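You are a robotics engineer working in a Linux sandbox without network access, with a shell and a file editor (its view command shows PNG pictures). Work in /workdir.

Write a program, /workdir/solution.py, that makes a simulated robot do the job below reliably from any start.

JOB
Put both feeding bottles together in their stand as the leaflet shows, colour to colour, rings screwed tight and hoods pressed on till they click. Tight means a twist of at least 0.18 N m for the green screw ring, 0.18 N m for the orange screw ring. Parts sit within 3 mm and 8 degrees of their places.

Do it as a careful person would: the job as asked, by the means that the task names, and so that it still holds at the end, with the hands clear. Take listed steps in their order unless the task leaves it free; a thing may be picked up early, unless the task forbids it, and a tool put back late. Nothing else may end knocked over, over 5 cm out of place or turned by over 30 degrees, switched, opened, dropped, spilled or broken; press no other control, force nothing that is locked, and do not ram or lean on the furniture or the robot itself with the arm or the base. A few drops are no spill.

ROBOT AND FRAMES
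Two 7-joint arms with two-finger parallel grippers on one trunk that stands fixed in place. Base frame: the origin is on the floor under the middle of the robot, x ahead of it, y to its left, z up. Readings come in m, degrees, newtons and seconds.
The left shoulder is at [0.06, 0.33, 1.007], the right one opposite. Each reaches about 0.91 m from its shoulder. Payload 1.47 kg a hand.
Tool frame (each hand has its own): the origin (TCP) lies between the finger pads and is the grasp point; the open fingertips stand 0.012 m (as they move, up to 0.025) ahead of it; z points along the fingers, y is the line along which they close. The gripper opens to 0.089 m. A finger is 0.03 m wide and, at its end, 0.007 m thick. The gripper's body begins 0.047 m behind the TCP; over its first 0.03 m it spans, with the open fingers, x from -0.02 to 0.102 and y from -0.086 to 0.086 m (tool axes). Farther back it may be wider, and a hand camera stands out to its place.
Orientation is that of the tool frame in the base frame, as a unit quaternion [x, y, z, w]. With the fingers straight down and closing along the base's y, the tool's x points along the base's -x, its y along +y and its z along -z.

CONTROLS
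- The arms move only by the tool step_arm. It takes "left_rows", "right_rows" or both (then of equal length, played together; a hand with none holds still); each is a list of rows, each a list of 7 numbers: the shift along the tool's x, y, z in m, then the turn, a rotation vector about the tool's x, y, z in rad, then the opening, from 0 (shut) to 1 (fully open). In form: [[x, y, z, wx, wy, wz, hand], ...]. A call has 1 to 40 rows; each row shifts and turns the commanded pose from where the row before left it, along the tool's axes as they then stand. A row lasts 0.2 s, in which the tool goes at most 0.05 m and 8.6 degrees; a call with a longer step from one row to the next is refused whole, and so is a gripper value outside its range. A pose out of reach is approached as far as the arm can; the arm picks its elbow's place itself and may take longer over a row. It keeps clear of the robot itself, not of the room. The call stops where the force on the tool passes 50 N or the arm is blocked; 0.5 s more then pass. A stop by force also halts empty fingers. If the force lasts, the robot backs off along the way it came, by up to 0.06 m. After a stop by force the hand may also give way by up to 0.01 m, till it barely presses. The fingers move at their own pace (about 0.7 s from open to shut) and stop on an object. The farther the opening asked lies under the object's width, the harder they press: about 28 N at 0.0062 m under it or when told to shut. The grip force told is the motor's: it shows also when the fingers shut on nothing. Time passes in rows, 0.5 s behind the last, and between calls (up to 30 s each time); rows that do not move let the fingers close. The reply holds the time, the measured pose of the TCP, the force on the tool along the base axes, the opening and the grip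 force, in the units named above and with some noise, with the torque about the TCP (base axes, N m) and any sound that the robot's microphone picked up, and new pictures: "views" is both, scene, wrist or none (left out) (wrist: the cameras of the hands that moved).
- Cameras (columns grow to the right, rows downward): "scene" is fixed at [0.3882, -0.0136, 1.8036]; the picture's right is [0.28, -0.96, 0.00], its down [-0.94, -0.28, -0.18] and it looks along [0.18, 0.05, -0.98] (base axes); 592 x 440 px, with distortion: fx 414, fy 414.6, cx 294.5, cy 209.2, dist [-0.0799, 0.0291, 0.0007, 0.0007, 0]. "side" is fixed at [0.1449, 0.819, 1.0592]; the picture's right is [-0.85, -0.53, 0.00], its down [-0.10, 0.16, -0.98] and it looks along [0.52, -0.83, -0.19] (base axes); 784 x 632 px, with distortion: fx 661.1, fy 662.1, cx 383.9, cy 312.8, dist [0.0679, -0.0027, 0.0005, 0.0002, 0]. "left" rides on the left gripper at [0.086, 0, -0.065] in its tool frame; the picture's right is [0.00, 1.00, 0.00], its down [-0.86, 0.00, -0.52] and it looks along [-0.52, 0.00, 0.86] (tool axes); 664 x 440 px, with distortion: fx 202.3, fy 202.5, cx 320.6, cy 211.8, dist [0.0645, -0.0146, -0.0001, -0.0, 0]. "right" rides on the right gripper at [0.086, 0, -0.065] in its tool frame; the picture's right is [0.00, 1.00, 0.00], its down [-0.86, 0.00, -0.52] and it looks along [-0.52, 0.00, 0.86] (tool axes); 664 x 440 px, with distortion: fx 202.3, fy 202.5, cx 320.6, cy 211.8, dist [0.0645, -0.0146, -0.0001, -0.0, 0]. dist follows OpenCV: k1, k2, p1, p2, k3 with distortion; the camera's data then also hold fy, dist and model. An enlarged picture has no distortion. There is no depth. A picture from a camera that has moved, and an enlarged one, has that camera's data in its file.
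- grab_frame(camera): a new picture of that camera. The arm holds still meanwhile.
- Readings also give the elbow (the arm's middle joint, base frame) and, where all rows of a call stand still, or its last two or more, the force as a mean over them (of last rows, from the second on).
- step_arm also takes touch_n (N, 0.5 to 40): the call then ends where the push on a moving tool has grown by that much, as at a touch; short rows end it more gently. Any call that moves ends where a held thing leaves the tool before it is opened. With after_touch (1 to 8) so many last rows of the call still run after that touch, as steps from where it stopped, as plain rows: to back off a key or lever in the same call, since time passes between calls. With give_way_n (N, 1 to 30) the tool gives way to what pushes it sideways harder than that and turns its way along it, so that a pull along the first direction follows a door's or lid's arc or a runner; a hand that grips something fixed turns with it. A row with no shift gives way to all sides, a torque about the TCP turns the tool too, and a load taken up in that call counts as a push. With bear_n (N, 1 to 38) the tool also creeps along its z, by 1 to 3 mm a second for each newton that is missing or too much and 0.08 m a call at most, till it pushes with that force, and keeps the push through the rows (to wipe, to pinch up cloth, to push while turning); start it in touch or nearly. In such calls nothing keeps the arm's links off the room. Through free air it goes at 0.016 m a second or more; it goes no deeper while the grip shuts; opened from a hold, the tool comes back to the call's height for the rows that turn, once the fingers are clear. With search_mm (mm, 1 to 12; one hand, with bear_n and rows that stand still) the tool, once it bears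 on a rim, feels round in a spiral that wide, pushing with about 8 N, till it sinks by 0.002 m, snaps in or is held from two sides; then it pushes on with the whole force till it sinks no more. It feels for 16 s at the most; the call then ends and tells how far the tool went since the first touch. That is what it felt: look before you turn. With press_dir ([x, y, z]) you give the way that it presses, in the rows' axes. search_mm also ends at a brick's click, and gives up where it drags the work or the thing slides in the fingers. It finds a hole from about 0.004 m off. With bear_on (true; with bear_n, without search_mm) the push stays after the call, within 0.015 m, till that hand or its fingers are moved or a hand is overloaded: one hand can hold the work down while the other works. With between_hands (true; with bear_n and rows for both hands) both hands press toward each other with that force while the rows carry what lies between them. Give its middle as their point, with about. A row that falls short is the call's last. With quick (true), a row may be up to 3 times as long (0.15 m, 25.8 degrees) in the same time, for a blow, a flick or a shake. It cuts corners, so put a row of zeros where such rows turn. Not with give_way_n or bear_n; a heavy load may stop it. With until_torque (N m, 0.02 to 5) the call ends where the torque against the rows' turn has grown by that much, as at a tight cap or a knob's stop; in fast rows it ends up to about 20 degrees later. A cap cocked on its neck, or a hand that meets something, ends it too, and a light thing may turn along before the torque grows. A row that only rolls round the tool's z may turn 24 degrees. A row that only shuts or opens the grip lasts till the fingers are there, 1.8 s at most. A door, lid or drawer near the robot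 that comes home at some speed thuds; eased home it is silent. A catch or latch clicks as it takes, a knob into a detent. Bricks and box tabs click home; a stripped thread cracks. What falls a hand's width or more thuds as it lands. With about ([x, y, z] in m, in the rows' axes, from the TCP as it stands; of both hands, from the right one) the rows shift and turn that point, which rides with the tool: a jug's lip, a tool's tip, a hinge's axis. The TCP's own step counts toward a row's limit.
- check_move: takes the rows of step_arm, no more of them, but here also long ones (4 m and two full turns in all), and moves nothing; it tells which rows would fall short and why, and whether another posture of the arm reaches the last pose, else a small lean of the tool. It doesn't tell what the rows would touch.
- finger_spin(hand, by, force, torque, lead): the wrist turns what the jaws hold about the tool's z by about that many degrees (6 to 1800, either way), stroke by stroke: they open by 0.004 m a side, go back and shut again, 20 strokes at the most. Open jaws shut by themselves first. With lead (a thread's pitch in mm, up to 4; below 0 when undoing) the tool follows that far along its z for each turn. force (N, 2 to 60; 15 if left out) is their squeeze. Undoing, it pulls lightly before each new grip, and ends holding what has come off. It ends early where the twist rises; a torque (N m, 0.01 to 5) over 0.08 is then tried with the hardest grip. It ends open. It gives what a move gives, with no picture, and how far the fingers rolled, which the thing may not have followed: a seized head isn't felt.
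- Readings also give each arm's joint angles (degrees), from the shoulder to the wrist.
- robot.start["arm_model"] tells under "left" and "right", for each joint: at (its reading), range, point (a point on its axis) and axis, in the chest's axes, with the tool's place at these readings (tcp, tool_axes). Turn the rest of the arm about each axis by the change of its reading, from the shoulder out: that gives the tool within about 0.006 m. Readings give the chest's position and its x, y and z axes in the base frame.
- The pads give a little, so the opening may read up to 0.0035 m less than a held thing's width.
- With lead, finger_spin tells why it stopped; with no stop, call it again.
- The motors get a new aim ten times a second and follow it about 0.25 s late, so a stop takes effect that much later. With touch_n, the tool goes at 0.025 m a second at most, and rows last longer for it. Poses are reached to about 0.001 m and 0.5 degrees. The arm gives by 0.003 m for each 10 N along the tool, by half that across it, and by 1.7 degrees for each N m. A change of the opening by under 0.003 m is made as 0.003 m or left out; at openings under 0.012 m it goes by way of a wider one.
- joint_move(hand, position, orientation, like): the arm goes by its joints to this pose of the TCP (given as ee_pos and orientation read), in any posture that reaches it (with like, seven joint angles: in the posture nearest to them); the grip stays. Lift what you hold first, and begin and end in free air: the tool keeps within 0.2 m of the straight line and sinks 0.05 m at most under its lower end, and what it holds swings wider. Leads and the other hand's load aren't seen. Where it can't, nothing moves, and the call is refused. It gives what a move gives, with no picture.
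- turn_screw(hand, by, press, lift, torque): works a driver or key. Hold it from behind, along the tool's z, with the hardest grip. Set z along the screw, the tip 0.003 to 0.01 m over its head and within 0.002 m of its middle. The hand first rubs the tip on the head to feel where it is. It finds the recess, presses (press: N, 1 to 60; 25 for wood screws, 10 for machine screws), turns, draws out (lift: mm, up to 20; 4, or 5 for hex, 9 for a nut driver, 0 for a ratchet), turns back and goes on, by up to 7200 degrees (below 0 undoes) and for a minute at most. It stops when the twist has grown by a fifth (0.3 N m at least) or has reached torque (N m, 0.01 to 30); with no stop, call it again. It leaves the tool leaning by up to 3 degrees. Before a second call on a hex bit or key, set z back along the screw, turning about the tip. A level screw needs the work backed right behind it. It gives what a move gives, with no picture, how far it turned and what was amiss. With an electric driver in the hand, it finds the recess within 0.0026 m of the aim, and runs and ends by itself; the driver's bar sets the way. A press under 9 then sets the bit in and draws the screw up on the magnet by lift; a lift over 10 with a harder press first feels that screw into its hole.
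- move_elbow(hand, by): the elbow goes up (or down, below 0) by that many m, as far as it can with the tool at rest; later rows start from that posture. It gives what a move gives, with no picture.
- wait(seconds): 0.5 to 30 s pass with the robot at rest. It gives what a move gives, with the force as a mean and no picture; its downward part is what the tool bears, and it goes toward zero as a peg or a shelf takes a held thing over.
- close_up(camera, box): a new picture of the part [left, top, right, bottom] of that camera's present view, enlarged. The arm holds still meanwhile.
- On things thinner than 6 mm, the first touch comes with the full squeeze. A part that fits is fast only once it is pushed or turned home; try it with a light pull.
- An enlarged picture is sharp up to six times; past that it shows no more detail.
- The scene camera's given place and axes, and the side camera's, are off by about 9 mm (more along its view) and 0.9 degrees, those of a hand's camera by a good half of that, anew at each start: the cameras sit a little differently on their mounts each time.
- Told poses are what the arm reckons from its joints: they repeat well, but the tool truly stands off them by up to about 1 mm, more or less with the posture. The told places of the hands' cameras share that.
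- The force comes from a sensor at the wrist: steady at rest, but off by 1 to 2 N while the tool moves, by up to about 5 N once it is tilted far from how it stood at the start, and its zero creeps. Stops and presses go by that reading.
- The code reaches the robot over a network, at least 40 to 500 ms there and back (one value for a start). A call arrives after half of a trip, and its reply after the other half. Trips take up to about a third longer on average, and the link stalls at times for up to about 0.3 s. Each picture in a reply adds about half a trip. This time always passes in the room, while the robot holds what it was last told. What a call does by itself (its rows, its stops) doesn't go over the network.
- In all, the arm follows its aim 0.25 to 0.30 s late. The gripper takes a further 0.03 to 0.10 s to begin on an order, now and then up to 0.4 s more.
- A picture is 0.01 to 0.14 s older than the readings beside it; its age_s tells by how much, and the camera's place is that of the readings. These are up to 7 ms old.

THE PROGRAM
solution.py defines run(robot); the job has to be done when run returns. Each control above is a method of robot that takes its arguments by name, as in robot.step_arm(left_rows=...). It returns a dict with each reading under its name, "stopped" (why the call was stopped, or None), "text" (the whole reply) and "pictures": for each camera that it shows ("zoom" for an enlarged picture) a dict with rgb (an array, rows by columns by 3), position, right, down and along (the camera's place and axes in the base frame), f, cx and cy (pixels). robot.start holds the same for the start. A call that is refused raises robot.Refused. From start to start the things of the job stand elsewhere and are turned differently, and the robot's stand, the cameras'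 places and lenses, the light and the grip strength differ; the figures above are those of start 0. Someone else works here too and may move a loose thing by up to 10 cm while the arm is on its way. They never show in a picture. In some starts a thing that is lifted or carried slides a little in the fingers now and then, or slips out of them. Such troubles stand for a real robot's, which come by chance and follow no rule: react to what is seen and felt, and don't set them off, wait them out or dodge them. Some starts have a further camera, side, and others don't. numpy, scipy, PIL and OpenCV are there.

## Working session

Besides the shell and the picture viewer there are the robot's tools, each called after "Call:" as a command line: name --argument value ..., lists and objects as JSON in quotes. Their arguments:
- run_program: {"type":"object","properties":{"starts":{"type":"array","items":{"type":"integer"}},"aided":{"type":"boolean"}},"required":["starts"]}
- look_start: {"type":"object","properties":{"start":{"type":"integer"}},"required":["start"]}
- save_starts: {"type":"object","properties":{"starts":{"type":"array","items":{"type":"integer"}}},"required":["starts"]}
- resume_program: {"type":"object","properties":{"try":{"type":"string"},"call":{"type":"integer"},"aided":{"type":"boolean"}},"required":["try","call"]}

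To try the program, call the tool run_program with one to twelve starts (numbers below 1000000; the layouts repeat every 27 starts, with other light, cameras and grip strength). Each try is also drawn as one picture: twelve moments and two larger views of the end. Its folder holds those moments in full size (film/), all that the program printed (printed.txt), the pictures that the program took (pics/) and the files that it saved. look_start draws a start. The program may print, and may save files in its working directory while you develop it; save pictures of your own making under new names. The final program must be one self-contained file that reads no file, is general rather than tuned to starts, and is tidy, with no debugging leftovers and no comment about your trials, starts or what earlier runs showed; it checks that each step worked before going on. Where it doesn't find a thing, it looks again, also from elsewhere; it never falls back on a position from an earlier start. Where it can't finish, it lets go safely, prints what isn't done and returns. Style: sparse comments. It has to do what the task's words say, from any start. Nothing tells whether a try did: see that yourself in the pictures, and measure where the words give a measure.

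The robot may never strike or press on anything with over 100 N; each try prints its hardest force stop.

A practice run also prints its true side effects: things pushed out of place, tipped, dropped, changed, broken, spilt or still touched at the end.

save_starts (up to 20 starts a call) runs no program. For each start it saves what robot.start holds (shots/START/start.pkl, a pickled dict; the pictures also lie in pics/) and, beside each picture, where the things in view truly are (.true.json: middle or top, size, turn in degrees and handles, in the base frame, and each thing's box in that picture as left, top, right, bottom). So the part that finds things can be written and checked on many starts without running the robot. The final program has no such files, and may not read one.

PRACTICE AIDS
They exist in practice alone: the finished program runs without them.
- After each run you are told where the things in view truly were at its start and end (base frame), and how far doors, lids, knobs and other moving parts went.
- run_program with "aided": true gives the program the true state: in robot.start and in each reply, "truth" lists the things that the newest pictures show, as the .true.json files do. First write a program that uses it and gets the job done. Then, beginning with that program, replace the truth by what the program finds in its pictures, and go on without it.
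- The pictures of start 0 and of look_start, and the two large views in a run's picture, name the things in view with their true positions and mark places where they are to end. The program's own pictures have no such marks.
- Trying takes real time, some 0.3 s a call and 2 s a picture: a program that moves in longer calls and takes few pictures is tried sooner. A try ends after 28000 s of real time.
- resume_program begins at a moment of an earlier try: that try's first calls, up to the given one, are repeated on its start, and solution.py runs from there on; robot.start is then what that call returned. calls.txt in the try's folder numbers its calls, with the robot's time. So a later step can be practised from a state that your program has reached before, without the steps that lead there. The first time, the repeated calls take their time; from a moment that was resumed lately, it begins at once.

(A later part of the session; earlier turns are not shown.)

Call:
run_program --starts '[198,199,200,201,202,203,204,205,206,207]' --aided false

```text
start 198: the program ran to its end; ended at 1212 s after 644 calls; force stops 0; side effects: none; picture: runs/039_start198/film.png
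truly, at the start (base frame, m): bottle stand middle [0.6, 0.007, 0.757], turned -86.0 degrees; green feeding bottle middle [0.64, -0.168, 0.799], turned -72.0 degrees; vent tube middle [0.431, 0.165, 0.754], turned -65.0 degrees; teat middle [0.427, -0.006, 0.761], turned -98.0 degrees; orange feeding bottle middle [0.696, -0.266, 0.799], turned 57.0 degrees; vent tube middle [0.717, 0.347, 0.753], turned 87.0 degrees; teat middle [0.694, 0.113, 0.761], turned 168.0 degrees; green screw ring middle [0.527, 0.197, 0.75], turned 65.0 degrees; green hood middle [0.472, -0.24, 0.765], turned -26.0 degrees; orange screw ring middle [0.436, -0.095, 0.75], turned 73.0 degrees; orange hood middle [0.468, 0.3, 0.765], turned -80.0 degrees; cone sieve middle [0.465, -0.42, 0.774], turned -90.0 degrees; press bowl middle [0.629, -0.4, 0.773], turned -12.0 degrees; drip rack middle [0.65, 0.28, 0.774], turned -90.0 degrees
truly, at the end (base frame, m): bottle stand middle [0.602, 0.008, 0.757], turned -86.0 degrees; green feeding bottle middle [0.599, 0.054, 0.809], turned -176.0 degrees; vent tube middle [0.6, 0.054, 0.845], turned 35.0 degrees; teat middle [0.6, 0.054, 0.892], turned -62.0 degrees; orange feeding bottle middle [0.605, -0.037, 0.809], turned 86.0 degrees; vent tube middle [0.606, -0.037, 0.845], turned 145.0 degrees; teat middle [0.606, -0.037, 0.892], turned 74.0 degrees; green screw ring middle [0.599, 0.054, 0.866], turned -122.0 degrees; green hood middle [0.599, 0.054, 0.895], turned -10.0 degrees; orange screw ring middle [0.605, -0.037, 0.866], turned -100.0 degrees; orange hood middle [0.605, -0.037, 0.895], turned -109.0 degrees; cone sieve middle [0.465, -0.42, 0.774], turned -90.0 degrees; pulp cup middle [0.465, -0.53, 0.769], turned -90.0 degrees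; berry press crank middle [0.474, -0.652, 0.762], turned -84.0 degrees; press bowl middle [0.629, -0.4, 0.773], turned -12.0 degrees; berry press foot middle [0.62, -0.645, 0.854], turned -90.0 degrees
Setback: the green bottle did not go down onto its seat.
Setback: the fingers did not close on the tan teat.
Setback: the tan teat is not where it was.
The green screw ring is tight at 0.30 N m.
The orange screw ring is tight at 0.30 N m.
The green hood has clicked.
The orange hood has clicked.

start 199: the program ran to its end; ended at 1280 s after 681 calls; force stops 0; side effects: none; picture: runs/039_start199/film.png
truly, at the start (base frame, m): bottle stand middle [0.684, -0.047, 0.757], turned -92.0 degrees; green feeding bottle middle [0.498, -0.11, 0.799], turned 23.0 degrees; vent tube middle [0.456, 0.12, 0.754], turned 173.0 degrees; teat middle [0.468, 0.017, 0.761], turned -155.0 degrees; orange feeding bottle middle [0.679, -0.198, 0.799], turned -176.0 degrees; vent tube middle [0.768, 0.14, 0.759], turned -99.0 degrees; teat middle [0.456, -0.261, 0.761], turned -43.0 degrees; green screw ring middle [0.58, 0.009, 0.75], turned 65.0 degrees; green hood middle [0.663, -0.31, 0.765], turned 104.0 degrees; orange screw ring middle [0.552, -0.337, 0.75], turned 143.0 degrees; orange hood middle [0.601, 0.127, 0.765], turned 63.0 degrees; cone sieve middle [0.515, -0.52, 0.774], turned -90.0 degrees; press bowl middle [0.679, -0.5, 0.773], turned -12.0 degrees; pulp cup middle [0.515, -0.63, 0.769], turned -90.0 degrees; drip rack middle [0.702, 0.174, 0.774], turned -90.0 degrees
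truly, at the end (base frame, m): bottle stand middle [0.685, -0.046, 0.757], turned -92.0 degrees; green feeding bottle middle [0.687, 0.001, 0.809], turned 36.0 degrees; vent tube middle [0.687, 0.001, 0.845], turned 62.0 degrees; teat middle [0.684, -0.091, 0.892], turned 174.0 degrees; orange feeding bottle middle [0.684, -0.092, 0.809], turned -162.0 degrees; vent tube middle [0.683, -0.091, 0.845], turned 139.0 degrees; teat middle [0.688, 0.001, 0.892], turned -16.0 degrees; green screw ring middle [0.687, 0.001, 0.866], turned -113.0 degrees; green hood middle [0.687, 0.001, 0.895], turned 134.0 degrees; orange screw ring middle [0.684, -0.092, 0.866], turned -19.0 degrees; orange hood middle [0.684, -0.092, 0.895], turned 34.0 degrees; cone sieve middle [0.515, -0.52, 0.774], turned -90.0 degrees; pulp cup middle [0.515, -0.63, 0.769], turned -90.0 degrees; press bowl middle [0.679, -0.5, 0.773], turned -12.0 degrees
Setback: the blue vent tube does not sit right.
The green screw ring is tight at 0.29 N m.
The orange screw ring is tight at 0.34 N m.
The green hood has clicked.
The orange hood has clicked.

start 200: the program ran to its end; ended at 1166 s after 701 calls; force stops 0; side effects: none; picture: runs/039_start200/film.png
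truly, at the start (base frame, m): bottle stand middle [0.677, 0.074, 0.757], turned -105.0 degrees; green feeding bottle middle [0.545, 0.124, 0.799], turned -48.0 degrees; vent tube middle [0.563, 0.009, 0.754], turned -35.0 degrees; teat middle [0.541, -0.188, 0.761], turned -166.0 degrees; orange feeding bottle middle [0.68, -0.114, 0.799], turned 4.0 degrees; vent tube middle [0.749, 0.37, 0.753], turned -20.0 degrees; teat middle [0.458, -0.008, 0.761], turned -11.0 degrees; green screw ring middle [0.545, 0.305, 0.75], turned 4.0 degrees; green hood middle [0.676, -0.234, 0.765], turned -63.0 degrees; orange screw ring middle [0.514, -0.107, 0.75], turned -29.0 degrees; orange hood middle [0.451, 0.114, 0.765], turned 112.0 degrees; cone sieve middle [0.515, -0.42, 0.774], turned -90.0 degrees; drip rack middle [0.664, 0.283, 0.774], turned -101.0 degrees; press bowl middle [0.679, -0.4, 0.773], turned -12.0 degrees; pulp cup middle [0.515, -0.53, 0.769], turned -90.0 degrees; leaflet middle [0.865, 0.078, 0.873], turned -90.0 degrees
truly, at the end (base frame, m): bottle stand middle [0.677, 0.074, 0.757], turned -105.0 degrees; green feeding bottle middle [0.689, 0.119, 0.809], turned -33.0 degrees; vent tube middle [0.689, 0.119, 0.845], turned 74.0 degrees; teat middle [0.665, 0.03, 0.892], turned -152.0 degrees; orange feeding bottle middle [0.665, 0.03, 0.809], turned 19.0 degrees; vent tube middle [0.665, 0.03, 0.845], turned 144.0 degrees; teat middle [0.688, 0.119, 0.892], turned 16.0 degrees; green screw ring middle [0.689, 0.119, 0.866], turned 175.0 degrees; green hood middle [0.689, 0.119, 0.895], turned -48.0 degrees; orange screw ring middle [0.665, 0.03, 0.866], turned 172.0 degrees; orange hood middle [0.665, 0.03, 0.895], turned -127.0 degrees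; cone sieve middle [0.515, -0.42, 0.774], turned -90.0 degrees; pulp cup middle [0.515, -0.53, 0.769], turned -90.0 degrees; berry press crank middle [0.524, -0.652, 0.762], turned -84.0 degrees; press bowl middle [0.679, -0.4, 0.773], turned -12.0 degrees
Setback: the blue vent tube does not sit right.
The green screw ring is tight at 0.31 N m.
The orange screw ring is tight at 0.31 N m.
The green hood has clicked.
Setback: the orange hood is not where it was.
The orange hood has clicked.

start 201: the program ran to its end; ended at 881 s after 564 calls; force stops 0; side effects: none; picture: runs/039_start201/film.png
truly, at the start (base frame, m): bottle stand middle [0.559, -0.008, 0.757], turned 179.0 degrees; green feeding bottle middle [0.57, -0.196, 0.799], turned 34.0 degrees; vent tube middle [0.559, 0.294, 0.754], turned -105.0 degrees; teat middle [0.425, -0.089, 0.761], turned 107.0 degrees; orange feeding bottle middle [0.701, -0.31, 0.799], turned 96.0 degrees; vent tube middle [0.45, 0.245, 0.754], turned -133.0 degrees; teat middle [0.595, -0.106, 0.761], turned -175.0 degrees; green screw ring middle [0.459, 0.149, 0.75], turned 155.0 degrees; green hood middle [0.506, -0.326, 0.765], turned -37.0 degrees; orange screw ring middle [0.412, 0.015, 0.75], turned 73.0 degrees; orange hood middle [0.592, 0.094, 0.765], turned -42.0 degrees; cone sieve middle [0.465, -0.47, 0.774], turned -90.0 degrees; press bowl middle [0.629, -0.45, 0.773], turned -12.0 degrees; pulp cup middle [0.465, -0.58, 0.769], turned -90.0 degrees; drip rack middle [0.65, 0.23, 0.774], turned -90.0 degrees
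truly, at the end (base frame, m): bottle stand middle [0.559, -0.009, 0.757], turned 179.0 degrees; green feeding bottle middle [0.605, -0.009, 0.809], turned 51.0 degrees; vent tube middle [0.514, -0.008, 0.845], turned 161.0 degrees; teat middle [0.605, -0.009, 0.892], turned 122.0 degrees; orange feeding bottle middle [0.514, -0.008, 0.809], turned 123.0 degrees; vent tube middle [0.605, -0.009, 0.845], turned -68.0 degrees; teat middle [0.513, -0.008, 0.892], turned -175.0 degrees; green screw ring middle [0.605, -0.009, 0.866], turned -34.0 degrees; green hood middle [0.605, -0.009, 0.895], turned -8.0 degrees; orange screw ring middle [0.514, -0.008, 0.866], turned -114.0 degrees; orange hood middle [0.514, -0.008, 0.895], turned -28.0 degrees; cone sieve middle [0.465, -0.47, 0.774], turned -90.0 degrees; pulp cup middle [0.465, -0.58, 0.769], turned -90.0 degrees; press bowl middle [0.629, -0.45, 0.773], turned -12.0 degrees; berry press crank middle [0.474, -0.702, 0.762], turned -84.0 degrees
The green screw ring is tight at 0.32 N m.
The orange screw ring is tight at 0.30 N m.
The green hood has clicked.
The orange hood has clicked.

start 202: the program ran to its end; ended at 1053 s after 596 calls; force stops 0; side effects: none; picture: runs/039_start202/film.png
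truly, at the start (base frame, m): bottle stand middle [0.642, -0.047, 0.757], turned 144.0 degrees; green feeding bottle middle [0.71, -0.205, 0.799], turned 169.0 degrees; vent tube middle [0.78, 0.268, 0.754], turned -93.0 degrees; teat middle [0.487, -0.011, 0.761], turned -66.0 degrees; orange feeding bottle middle [0.591, -0.347, 0.799], turned 10.0 degrees; vent tube middle [0.671, 0.26, 0.754], turned -47.0 degrees; teat middle [0.478, -0.091, 0.761], turned -93.0 degrees; green screw ring middle [0.535, 0.225, 0.75], turned -40.0 degrees; green hood middle [0.72, -0.367, 0.765], turned 78.0 degrees; orange screw ring middle [0.549, -0.201, 0.75], turned 1.0 degrees; orange hood middle [0.474, 0.09, 0.765], turned -61.0 degrees; drip rack middle [0.712, 0.165, 0.774], turned -69.0 degrees; cone sieve middle [0.515, -0.52, 0.774], turned -90.0 degrees
truly, at the end (base frame, m): bottle stand middle [0.645, -0.047, 0.757], turned 145.0 degrees; green feeding bottle middle [0.683, -0.073, 0.809], turned 169.0 degrees; vent tube middle [0.683, -0.073, 0.845], turned 162.0 degrees; teat middle [0.683, -0.073, 0.892], turned -73.0 degrees; orange feeding bottle middle [0.607, -0.021, 0.809], turned 40.0 degrees; vent tube middle [0.607, -0.021, 0.845], turned -114.0 degrees; teat middle [0.607, -0.021, 0.892], turned -78.0 degrees; green screw ring middle [0.683, -0.073, 0.866], turned 109.0 degrees; green hood middle [0.683, -0.073, 0.895], turned 137.0 degrees; orange screw ring middle [0.607, -0.021, 0.866], turned -159.0 degrees; orange hood middle [0.607, -0.021, 0.895], turned -76.0 degrees; cone sieve middle [0.515, -0.52, 0.774], turned -90.0 degrees; pulp cup middle [0.515, -0.63, 0.769], turned -90.0 degrees; press bowl middle [0.679, -0.5, 0.773], turned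 -12.0 degrees
The green screw ring is tight at 0.32 N m.
The orange screw ring is tight at 0.32 N m.
The green hood has clicked.
The orange hood has clicked.

start 203: the program ran to its end; ended at 1170 s after 742 calls; force stops 0; side effects: none; picture: runs/039_start203/film.png
truly, at the start (base frame, m): bottle stand middle [0.68, 0.03, 0.757], turned -117.0 degrees; green feeding bottle middle [0.543, 0.042, 0.799], turned 146.0 degrees; vent tube middle [0.551, 0.228, 0.754], turned 155.0 degrees; teat middle [0.713, -0.172, 0.761], turned 12.0 degrees; orange feeding bottle middle [0.547, -0.199, 0.799], turned 10.0 degrees; vent tube middle [0.684, 0.326, 0.754], turned 94.0 degrees; teat middle [0.737, -0.252, 0.761], turned 56.0 degrees; green screw ring middle [0.449, 0.035, 0.75], turned 148.0 degrees; green hood middle [0.525, -0.318, 0.765], turned -129.0 degrees; orange screw ring middle [0.536, -0.043, 0.75], turned 164.0 degrees; orange hood middle [0.502, 0.124, 0.765], turned -91.0 degrees; drip rack middle [0.633, 0.246, 0.774], turned -97.0 degrees; cone sieve middle [0.515, -0.47, 0.774], turned -90.0 degrees
truly, at the end (base frame, m): bottle stand middle [0.68, 0.029, 0.757], turned -118.0 degrees; green feeding bottle middle [0.702, 0.07, 0.809], turned 134.0 degrees; vent tube middle [0.66, -0.012, 0.845], turned 130.0 degrees; teat middle [0.703, 0.069, 0.892], turned 28.0 degrees; orange feeding bottle middle [0.66, -0.011, 0.809], turned 133.0 degrees; vent tube middle [0.702, 0.069, 0.845], turned -28.0 degrees; teat middle [0.66, -0.012, 0.892], turned -91.0 degrees; green screw ring middle [0.702, 0.07, 0.866], turned -12.0 degrees; green hood middle [0.702, 0.07, 0.895], turned -83.0 degrees; orange screw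 ring middle [0.66, -0.011, 0.866], turned -10.0 degrees; orange hood middle [0.66, -0.011, 0.895], turned -106.0 degrees; cone sieve middle [0.515, -0.47, 0.774], turned -90.0 degrees; pulp cup middle [0.515, -0.58, 0.769], turned -90.0 degrees; press bowl middle [0.679, -0.45, 0.773], turned -12.0 degrees; berry press crank middle [0.524, -0.702, 0.762], turned -84.0 degrees
Setback: stopped in row 1 (right hand): the held thing left the tool; the commanded pose is now the measured one.
Setback: stopped in row 10 (right hand): the held thing left the tool; the commanded pose is now the measured one.
The green screw ring is tight at 0.33 N m.
The orange screw ring is tight at 0.30 N m.
The green hood has clicked.
The orange hood has clicked.

start 204: the program ran to its end; ended at 903 s after 570 calls; force stops 0; side effects: none; picture: runs/039_start204/film.png
truly, at the start (base frame, m): bottle stand middle [0.59, 0.014, 0.757], turned -55.0 degrees; green feeding bottle middle [0.528, -0.235, 0.799], turned 151.0 degrees; vent tube middle [0.637, 0.212, 0.755], turned 61.0 degrees; teat middle [0.456, -0.121, 0.761], turned -138.0 degrees; orange feeding bottle middle [0.646, -0.249, 0.799], turned -1.0 degrees; vent tube middle [0.55, -0.141, 0.754], turned 71.0 degrees; teat middle [0.468, 0.228, 0.761], turned -108.0 degrees; green screw ring middle [0.455, 0.154, 0.75], turned -170.0 degrees; green hood middle [0.366, -0.104, 0.765], turned 133.0 degrees; orange screw ring middle [0.376, -0.366, 0.75], turned 86.0 degrees; orange hood middle [0.432, 0.024, 0.765], turned 89.0 degrees; drip rack middle [0.598, 0.218, 0.774], turned -89.0 degrees; leaflet middle [0.797, -0.012, 0.873], turned -89.0 degrees; cone sieve middle [0.415, -0.47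, 0.774], turned -90.0 degrees; press bowl middle [0.579, -0.45, 0.773], turned -12.0 degrees
truly, at the end (base frame, m): bottle stand middle [0.591, 0.014, 0.757], turned -55.0 degrees; green feeding bottle middle [0.565, 0.051, 0.809], turned 165.0 degrees; vent tube middle [0.618, -0.024, 0.845], turned 150.0 degrees; teat middle [0.618, -0.024, 0.892], turned -136.0 degrees; orange feeding bottle middle [0.617, -0.024, 0.809], turned -16.0 degrees; vent tube middle [0.565, 0.051, 0.845], turned 25.0 degrees; teat middle [0.565, 0.051, 0.892], turned -123.0 degrees; green screw ring middle [0.565, 0.051, 0.866], turned 13.0 degrees; green hood middle [0.565, 0.051, 0.895], turned 163.0 degrees; orange screw ring middle [0.617, -0.024, 0.866], turned -39.0 degrees; orange hood middle [0.617, -0.024, 0.895], turned 74.0 degrees; cone sieve middle [0.415, -0.47, 0.774], turned -90.0 degrees; pulp cup middle [0.415, -0.58, 0.769], turned -90.0 degrees; press bowl middle [0.579, -0.45, 0.773], turned -12.0 degrees; berry press crank middle [0.424, -0.702, 0.762], turned -84.0 degrees; berry press foot middle [0.57, -0.695, 0.854], turned -90.0 degrees
The green screw ring is tight at 0.31 N m.
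The orange screw ring is tight at 0.30 N m.
The green hood has clicked.
The orange hood has clicked.

start 205: the program ran to its end; ended at 972 s after 624 calls; force stops 0; side effects: none; picture: runs/039_start205/film.png
truly, at the start (base frame, m): bottle stand middle [0.732, -0.179, 0.757], turned -106.0 degrees; green feeding bottle middle [0.611, -0.059, 0.799], turned 98.0 degrees; vent tube middle [0.807, -0.026, 0.755], turned 56.0 degrees; teat middle [0.567, -0.178, 0.761], turned 90.0 degrees; orange feeding bottle middle [0.545, -0.26, 0.799], turned 59.0 degrees; vent tube middle [0.819, -0.244, 0.754], turned -122.0 degrees; teat middle [0.574, -0.408, 0.761], turned -46.0 degrees; green screw ring middle [0.567, 0.037, 0.75], turned 135.0 degrees; green hood middle [0.753, -0.426, 0.765], turned -52.0 degrees; orange screw ring middle [0.685, -0.331, 0.75], turned -143.0 degrees; orange hood middle [0.606, 0.122, 0.765], turned -86.0 degrees; drip rack middle [0.724, 0.034, 0.774], turned -63.0 degrees; cone sieve middle [0.615, -0.57, 0.774], turned -90.0 degrees
truly, at the end (base frame, m): bottle stand middle [0.731, -0.18, 0.757], turned -106.0 degrees; green feeding bottle middle [0.744, -0.136, 0.809], turned 83.0 degrees; vent tube middle [0.744, -0.136, 0.845], turned 32.0 degrees; teat middle [0.743, -0.137, 0.892], turned 85.0 degrees; orange feeding bottle middle [0.719, -0.225, 0.809], turned 58.0 degrees; vent tube middle [0.72, -0.225, 0.845], turned 154.0 degrees; teat middle [0.72, -0.225, 0.892], turned -15.0 degrees; green screw ring middle [0.744, -0.136, 0.866], turned -56.0 degrees; green hood middle [0.744, -0.136, 0.895], turned -8.0 degrees; orange screw ring middle [0.719, -0.225, 0.866], turned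 53.0 degrees; orange hood middle [0.719, -0.225, 0.895], turned -117.0 degrees; cone sieve middle [0.615, -0.57, 0.774], turned -90.0 degrees
The green screw ring is tight at 0.32 N m.
The orange screw ring is tight at 0.29 N m.
The green hood has clicked.
The orange hood has clicked.

start 206: the program ran to its end; ended at 979 s after 608 calls; force stops 0; side effects: none; picture: runs/039_start206/film.png
truly, at the start (base frame, m): bottle stand middle [0.619, -0.07, 0.757], turned -88.0 degrees; green feeding bottle middle [0.558, -0.37, 0.799], turned 11.0 degrees; vent tube middle [0.575, 0.117, 0.754], turned -12.0 degrees; teat middle [0.51, -0.024, 0.761], turned 18.0 degrees; orange feeding bottle middle [0.515, -0.274, 0.799], turned 53.0 degrees; vent tube middle [0.418, -0.01, 0.754], turned -114.0 degrees; teat middle [0.452, -0.135, 0.761], turned -143.0 degrees; green screw ring middle [0.434, 0.144, 0.75], turned 7.0 degrees; green hood middle [0.448, -0.376, 0.765], turned -2.0 degrees; orange screw ring middle [0.526, -0.174, 0.75], turned -177.0 degrees; orange hood middle [0.541, 0.213, 0.765], turned -168.0 degrees; cone sieve middle [0.465, -0.52, 0.774], turned -90.0 degrees; drip rack middle [0.65, 0.18, 0.774], turned -90.0 degrees; press bowl middle [0.629, -0.5, 0.773], turned -12.0 degrees; pulp cup middle [0.465, -0.63, 0.769], turned -90.0 degrees; leaflet middle [0.806, -0.021, 0.873], turned -91.0 degrees
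truly, at the end (base frame, m): bottle stand middle [0.619, -0.07, 0.757], turned -88.0 degrees; green feeding bottle middle [0.618, -0.024, 0.809], turned 41.0 degrees; vent tube middle [0.622, -0.116, 0.845], turned -175.0 degrees; teat middle [0.622, -0.116, 0.892], turned -13.0 degrees; orange feeding bottle middle [0.622, -0.116, 0.809], turned 82.0 degrees; vent tube middle [0.618, -0.023, 0.845], turned -14.0 degrees; teat middle [0.618, -0.023, 0.892], turned -154.0 degrees; green screw ring middle [0.618, -0.024, 0.866], turned 179.0 degrees; green hood middle [0.618, -0.024, 0.895], turned 29.0 degrees; orange screw ring middle [0.622, -0.116, 0.866], turned 7.0 degrees; orange hood middle [0.622, -0.116, 0.895], turned -154.0 degrees; cone sieve middle [0.465, -0.52, 0.774], turned -90.0 degrees; pulp cup middle [0.465, -0.63, 0.769], turned -90.0 degrees; press bowl middle [0.629, -0.5, 0.773], turned -12.0 degrees
The green screw ring is tight at 0.29 N m.
The orange screw ring is tight at 0.31 N m.
The green hood has clicked.
Setback: the orange hood is not where it was.
The orange hood has clicked.

start 207: the program ran to its end; ended at 1022 s after 630 calls; force stops 0; side effects: none; picture: runs/039_start207/film.png
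truly, at the start (base frame, m): bottle stand middle [0.649, -0.076, 0.757], turned -91.0 degrees; green feeding bottle middle [0.532, -0.229, 0.799], turned -147.0 degrees; vent tube middle [0.756, 0.017, 0.754], turned -16.0 degrees; teat middle [0.453, 0.123, 0.761], turned 86.0 degrees; orange feeding bottle middle [0.631, -0.365, 0.799], turned -112.0 degrees; vent tube middle [0.641, 0.124, 0.754], turned -131.0 degrees; teat middle [0.724, -0.267, 0.761], turned 26.0 degrees; green screw ring middle [0.549, 0.046, 0.75], turned -115.0 degrees; green hood middle [0.483, -0.339, 0.765], turned -61.0 degrees; orange screw ring middle [0.511, -0.082, 0.75], turned -67.0 degrees; orange hood middle [0.456, 0.028, 0.765], turned 134.0 degrees; cone sieve middle [0.515, -0.52, 0.774], turned -90.0 degrees; press bowl middle [0.679, -0.5, 0.773], turned -12.0 degrees; drip rack middle [0.687, 0.191, 0.774], turned -93.0 degrees; pulp cup middle [0.515, -0.63, 0.769], turned -90.0 degrees
truly, at the end (base frame, m): bottle stand middle [0.65, -0.074, 0.757], turned -91.0 degrees; green feeding bottle middle [0.652, -0.028, 0.809], turned -133.0 degrees; vent tube middle [0.652, -0.027, 0.845], turned 9.0 degrees; teat middle [0.65, -0.12, 0.892], turned 52.0 degrees; orange feeding bottle middle [0.65, -0.12, 0.809], turned -82.0 degrees; vent tube middle [0.65, -0.12, 0.845], turned 134.0 degrees; teat middle [0.652, -0.027, 0.892], turned 9.0 degrees; green screw ring middle [0.652, -0.028, 0.866], turned 72.0 degrees; green hood middle [0.652, -0.028, 0.895], turned 28.0 degrees; orange screw ring middle [0.65, -0.12, 0.866], turned 105.0 degrees; orange hood middle [0.65, -0.12, 0.895], turned 105.0 degrees; cone sieve middle [0.515, -0.52, 0.774], turned -90.0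 degrees; pulp cup middle [0.515, -0.63, 0.769], turned -90.0 degrees; press bowl middle [0.679, -0.5, 0.773], turned -12.0 degrees
Setback: the tan teat is not where it was.
The green screw ring is tight at 0.31 N m.
The orange screw ring is tight at 0.32 N m.
The green hood has clicked.
The orange hood has clicked.
```

```bash
cd /workdir && cmp solution.py runs/039_start207/solution.py && echo "final == last run" && grep -nE "open\(|imwrite|pickle|truth|DBG|start [0-9]|TODO" solution.py; awk 'length>120' solution.py | wc -l; grep -n "#" solution.py | grep -v -- "-----" | cut -c1-150; ls runs/039_start203/film | tr '\n' ' '
python3 - <<'E'
import cv2,numpy as np
I=[]
for s in range(198,208):
    im=cv2.imread(f'runs/039_start{s}/film.png'); o=im[400:600,960:1280].copy(); o=cv2.resize(o,None,fx=1.2,fy=1.2); cv2.putText(o,str(s),(5,230),0,.6,(0,255,255),2); I.append(o)
I+= [I[0]*0]*2
cv2.imwrite('tmp/a.png',np.vstack([np.hstack(I[i:i+4]) for i in range(0,12,4)]))
E
```

```text
final == last run
0
360:        # A bottle has play in its socket, so the socket counts only while it is empty.
381:# The leaflet's steps, each with the height over the table at which the part's foot comes to rest.
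527:        # Sunlight and gloss can make an orange part look tan, white or wooden, but not garish.
894:        # A vent tube rocks on its flange, and may be propped up by a neighbour.
949:    # The wide ones are leaflets, which lean back from their front edge.
998:            # A part that has fallen on a stack disguises it, but its twin shows that it has not moved.
1110:            # The robot takes four decimals, so each row makes up for the rounding of the last.
1144:            # A part that gives in the grip is apt to be reported as having left it.
1272:# The levels on a seated part up to which the stack is too wide for fingers that hold the part.
1334:# Grasps that serve only to fetch a part out of a corner, or to turn it over.
1559:# Places from which each hand looks over its side of the table, with the tool's tilt.
1759:        # A vent tube finds the last of its way down the bottle's neck by itself.
00_0s.png 01_33s.png 02_95s.png 03_134s.png 04_191s.png 05_289s.png 06_361s.png 07_507s.png 08_701s.png 09_864s.png 10_1011s.png 11_1170s.png 
```

View /workdir/tmp/a.png

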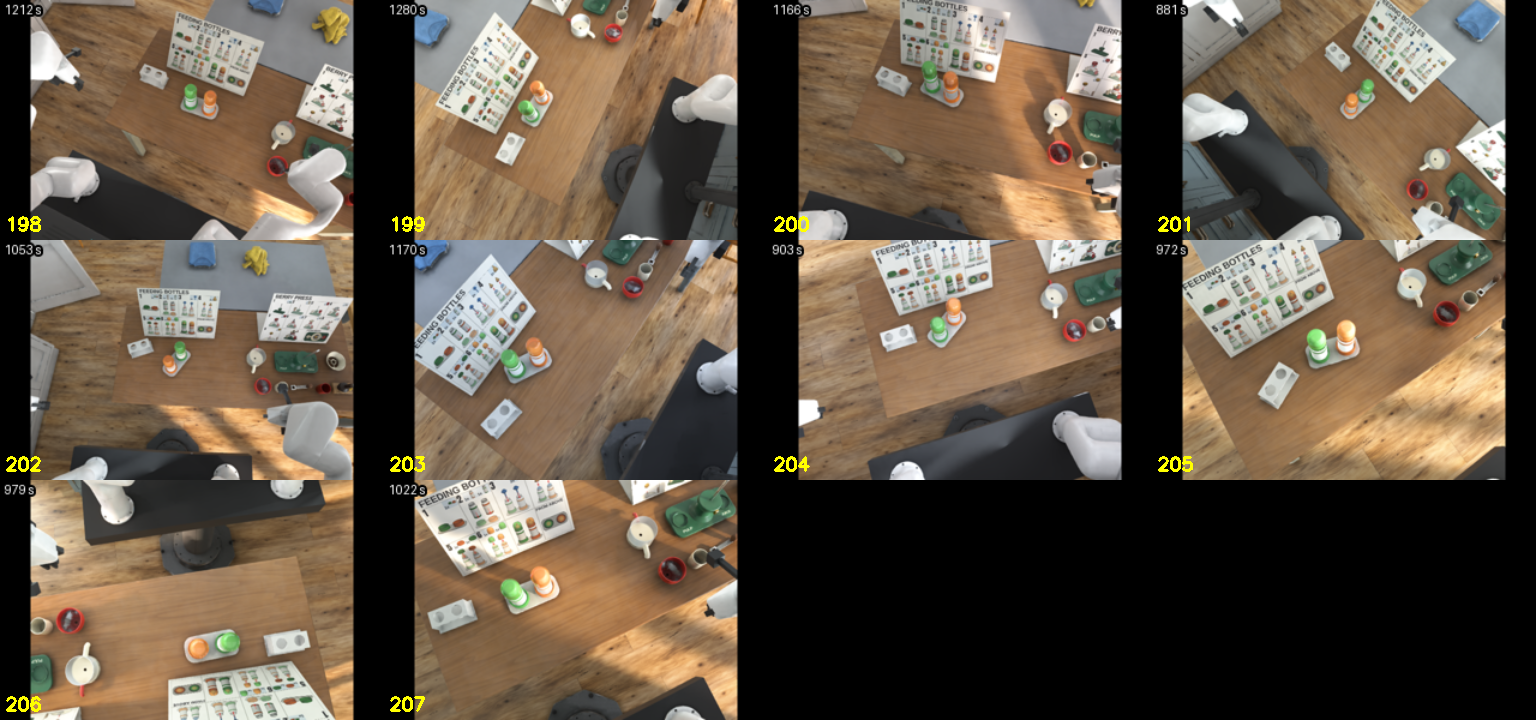

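View /workdir/runs/039_start203/film.png

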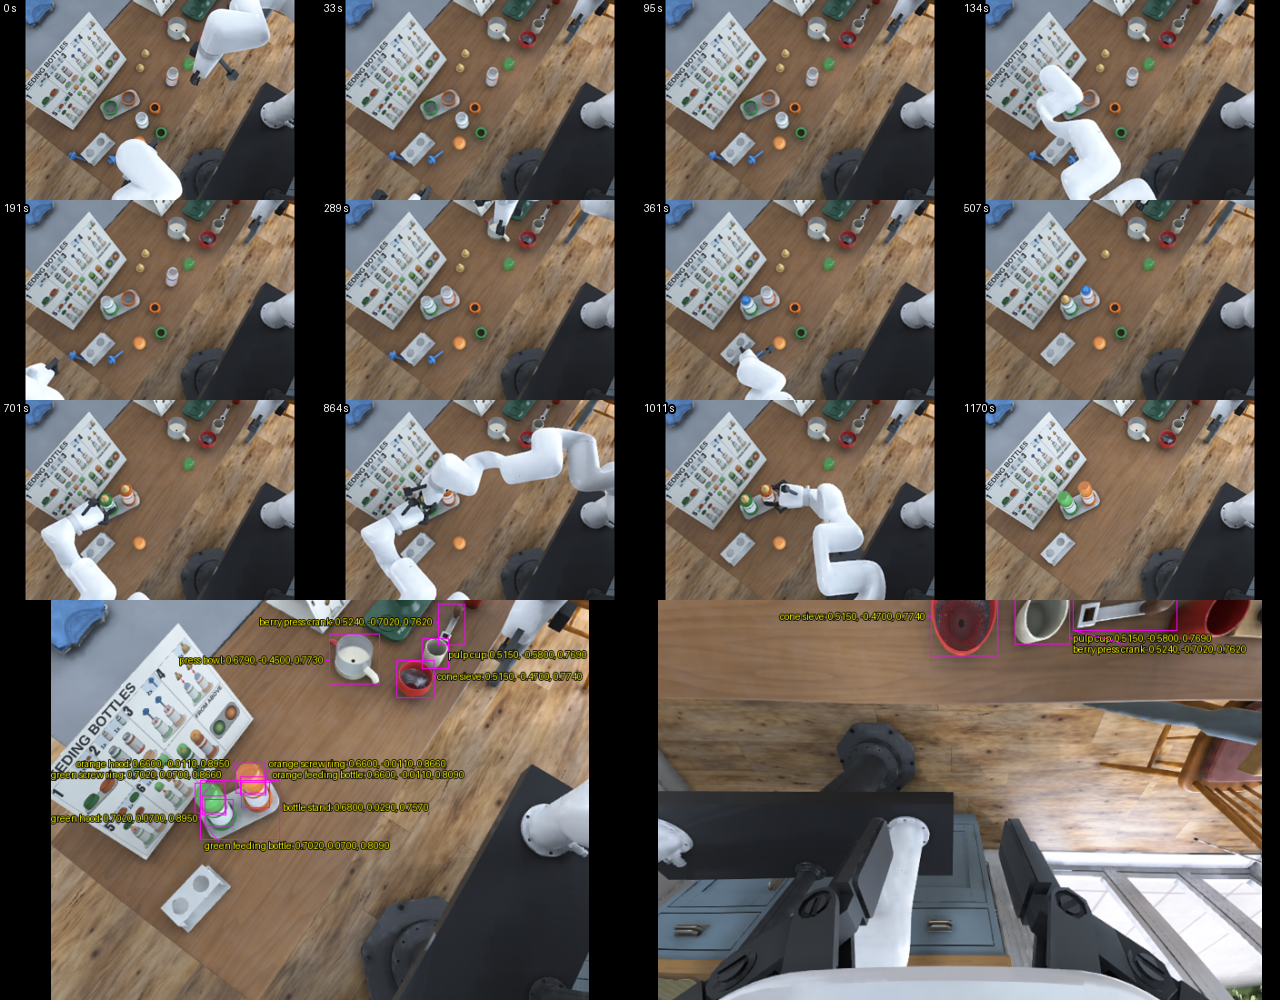

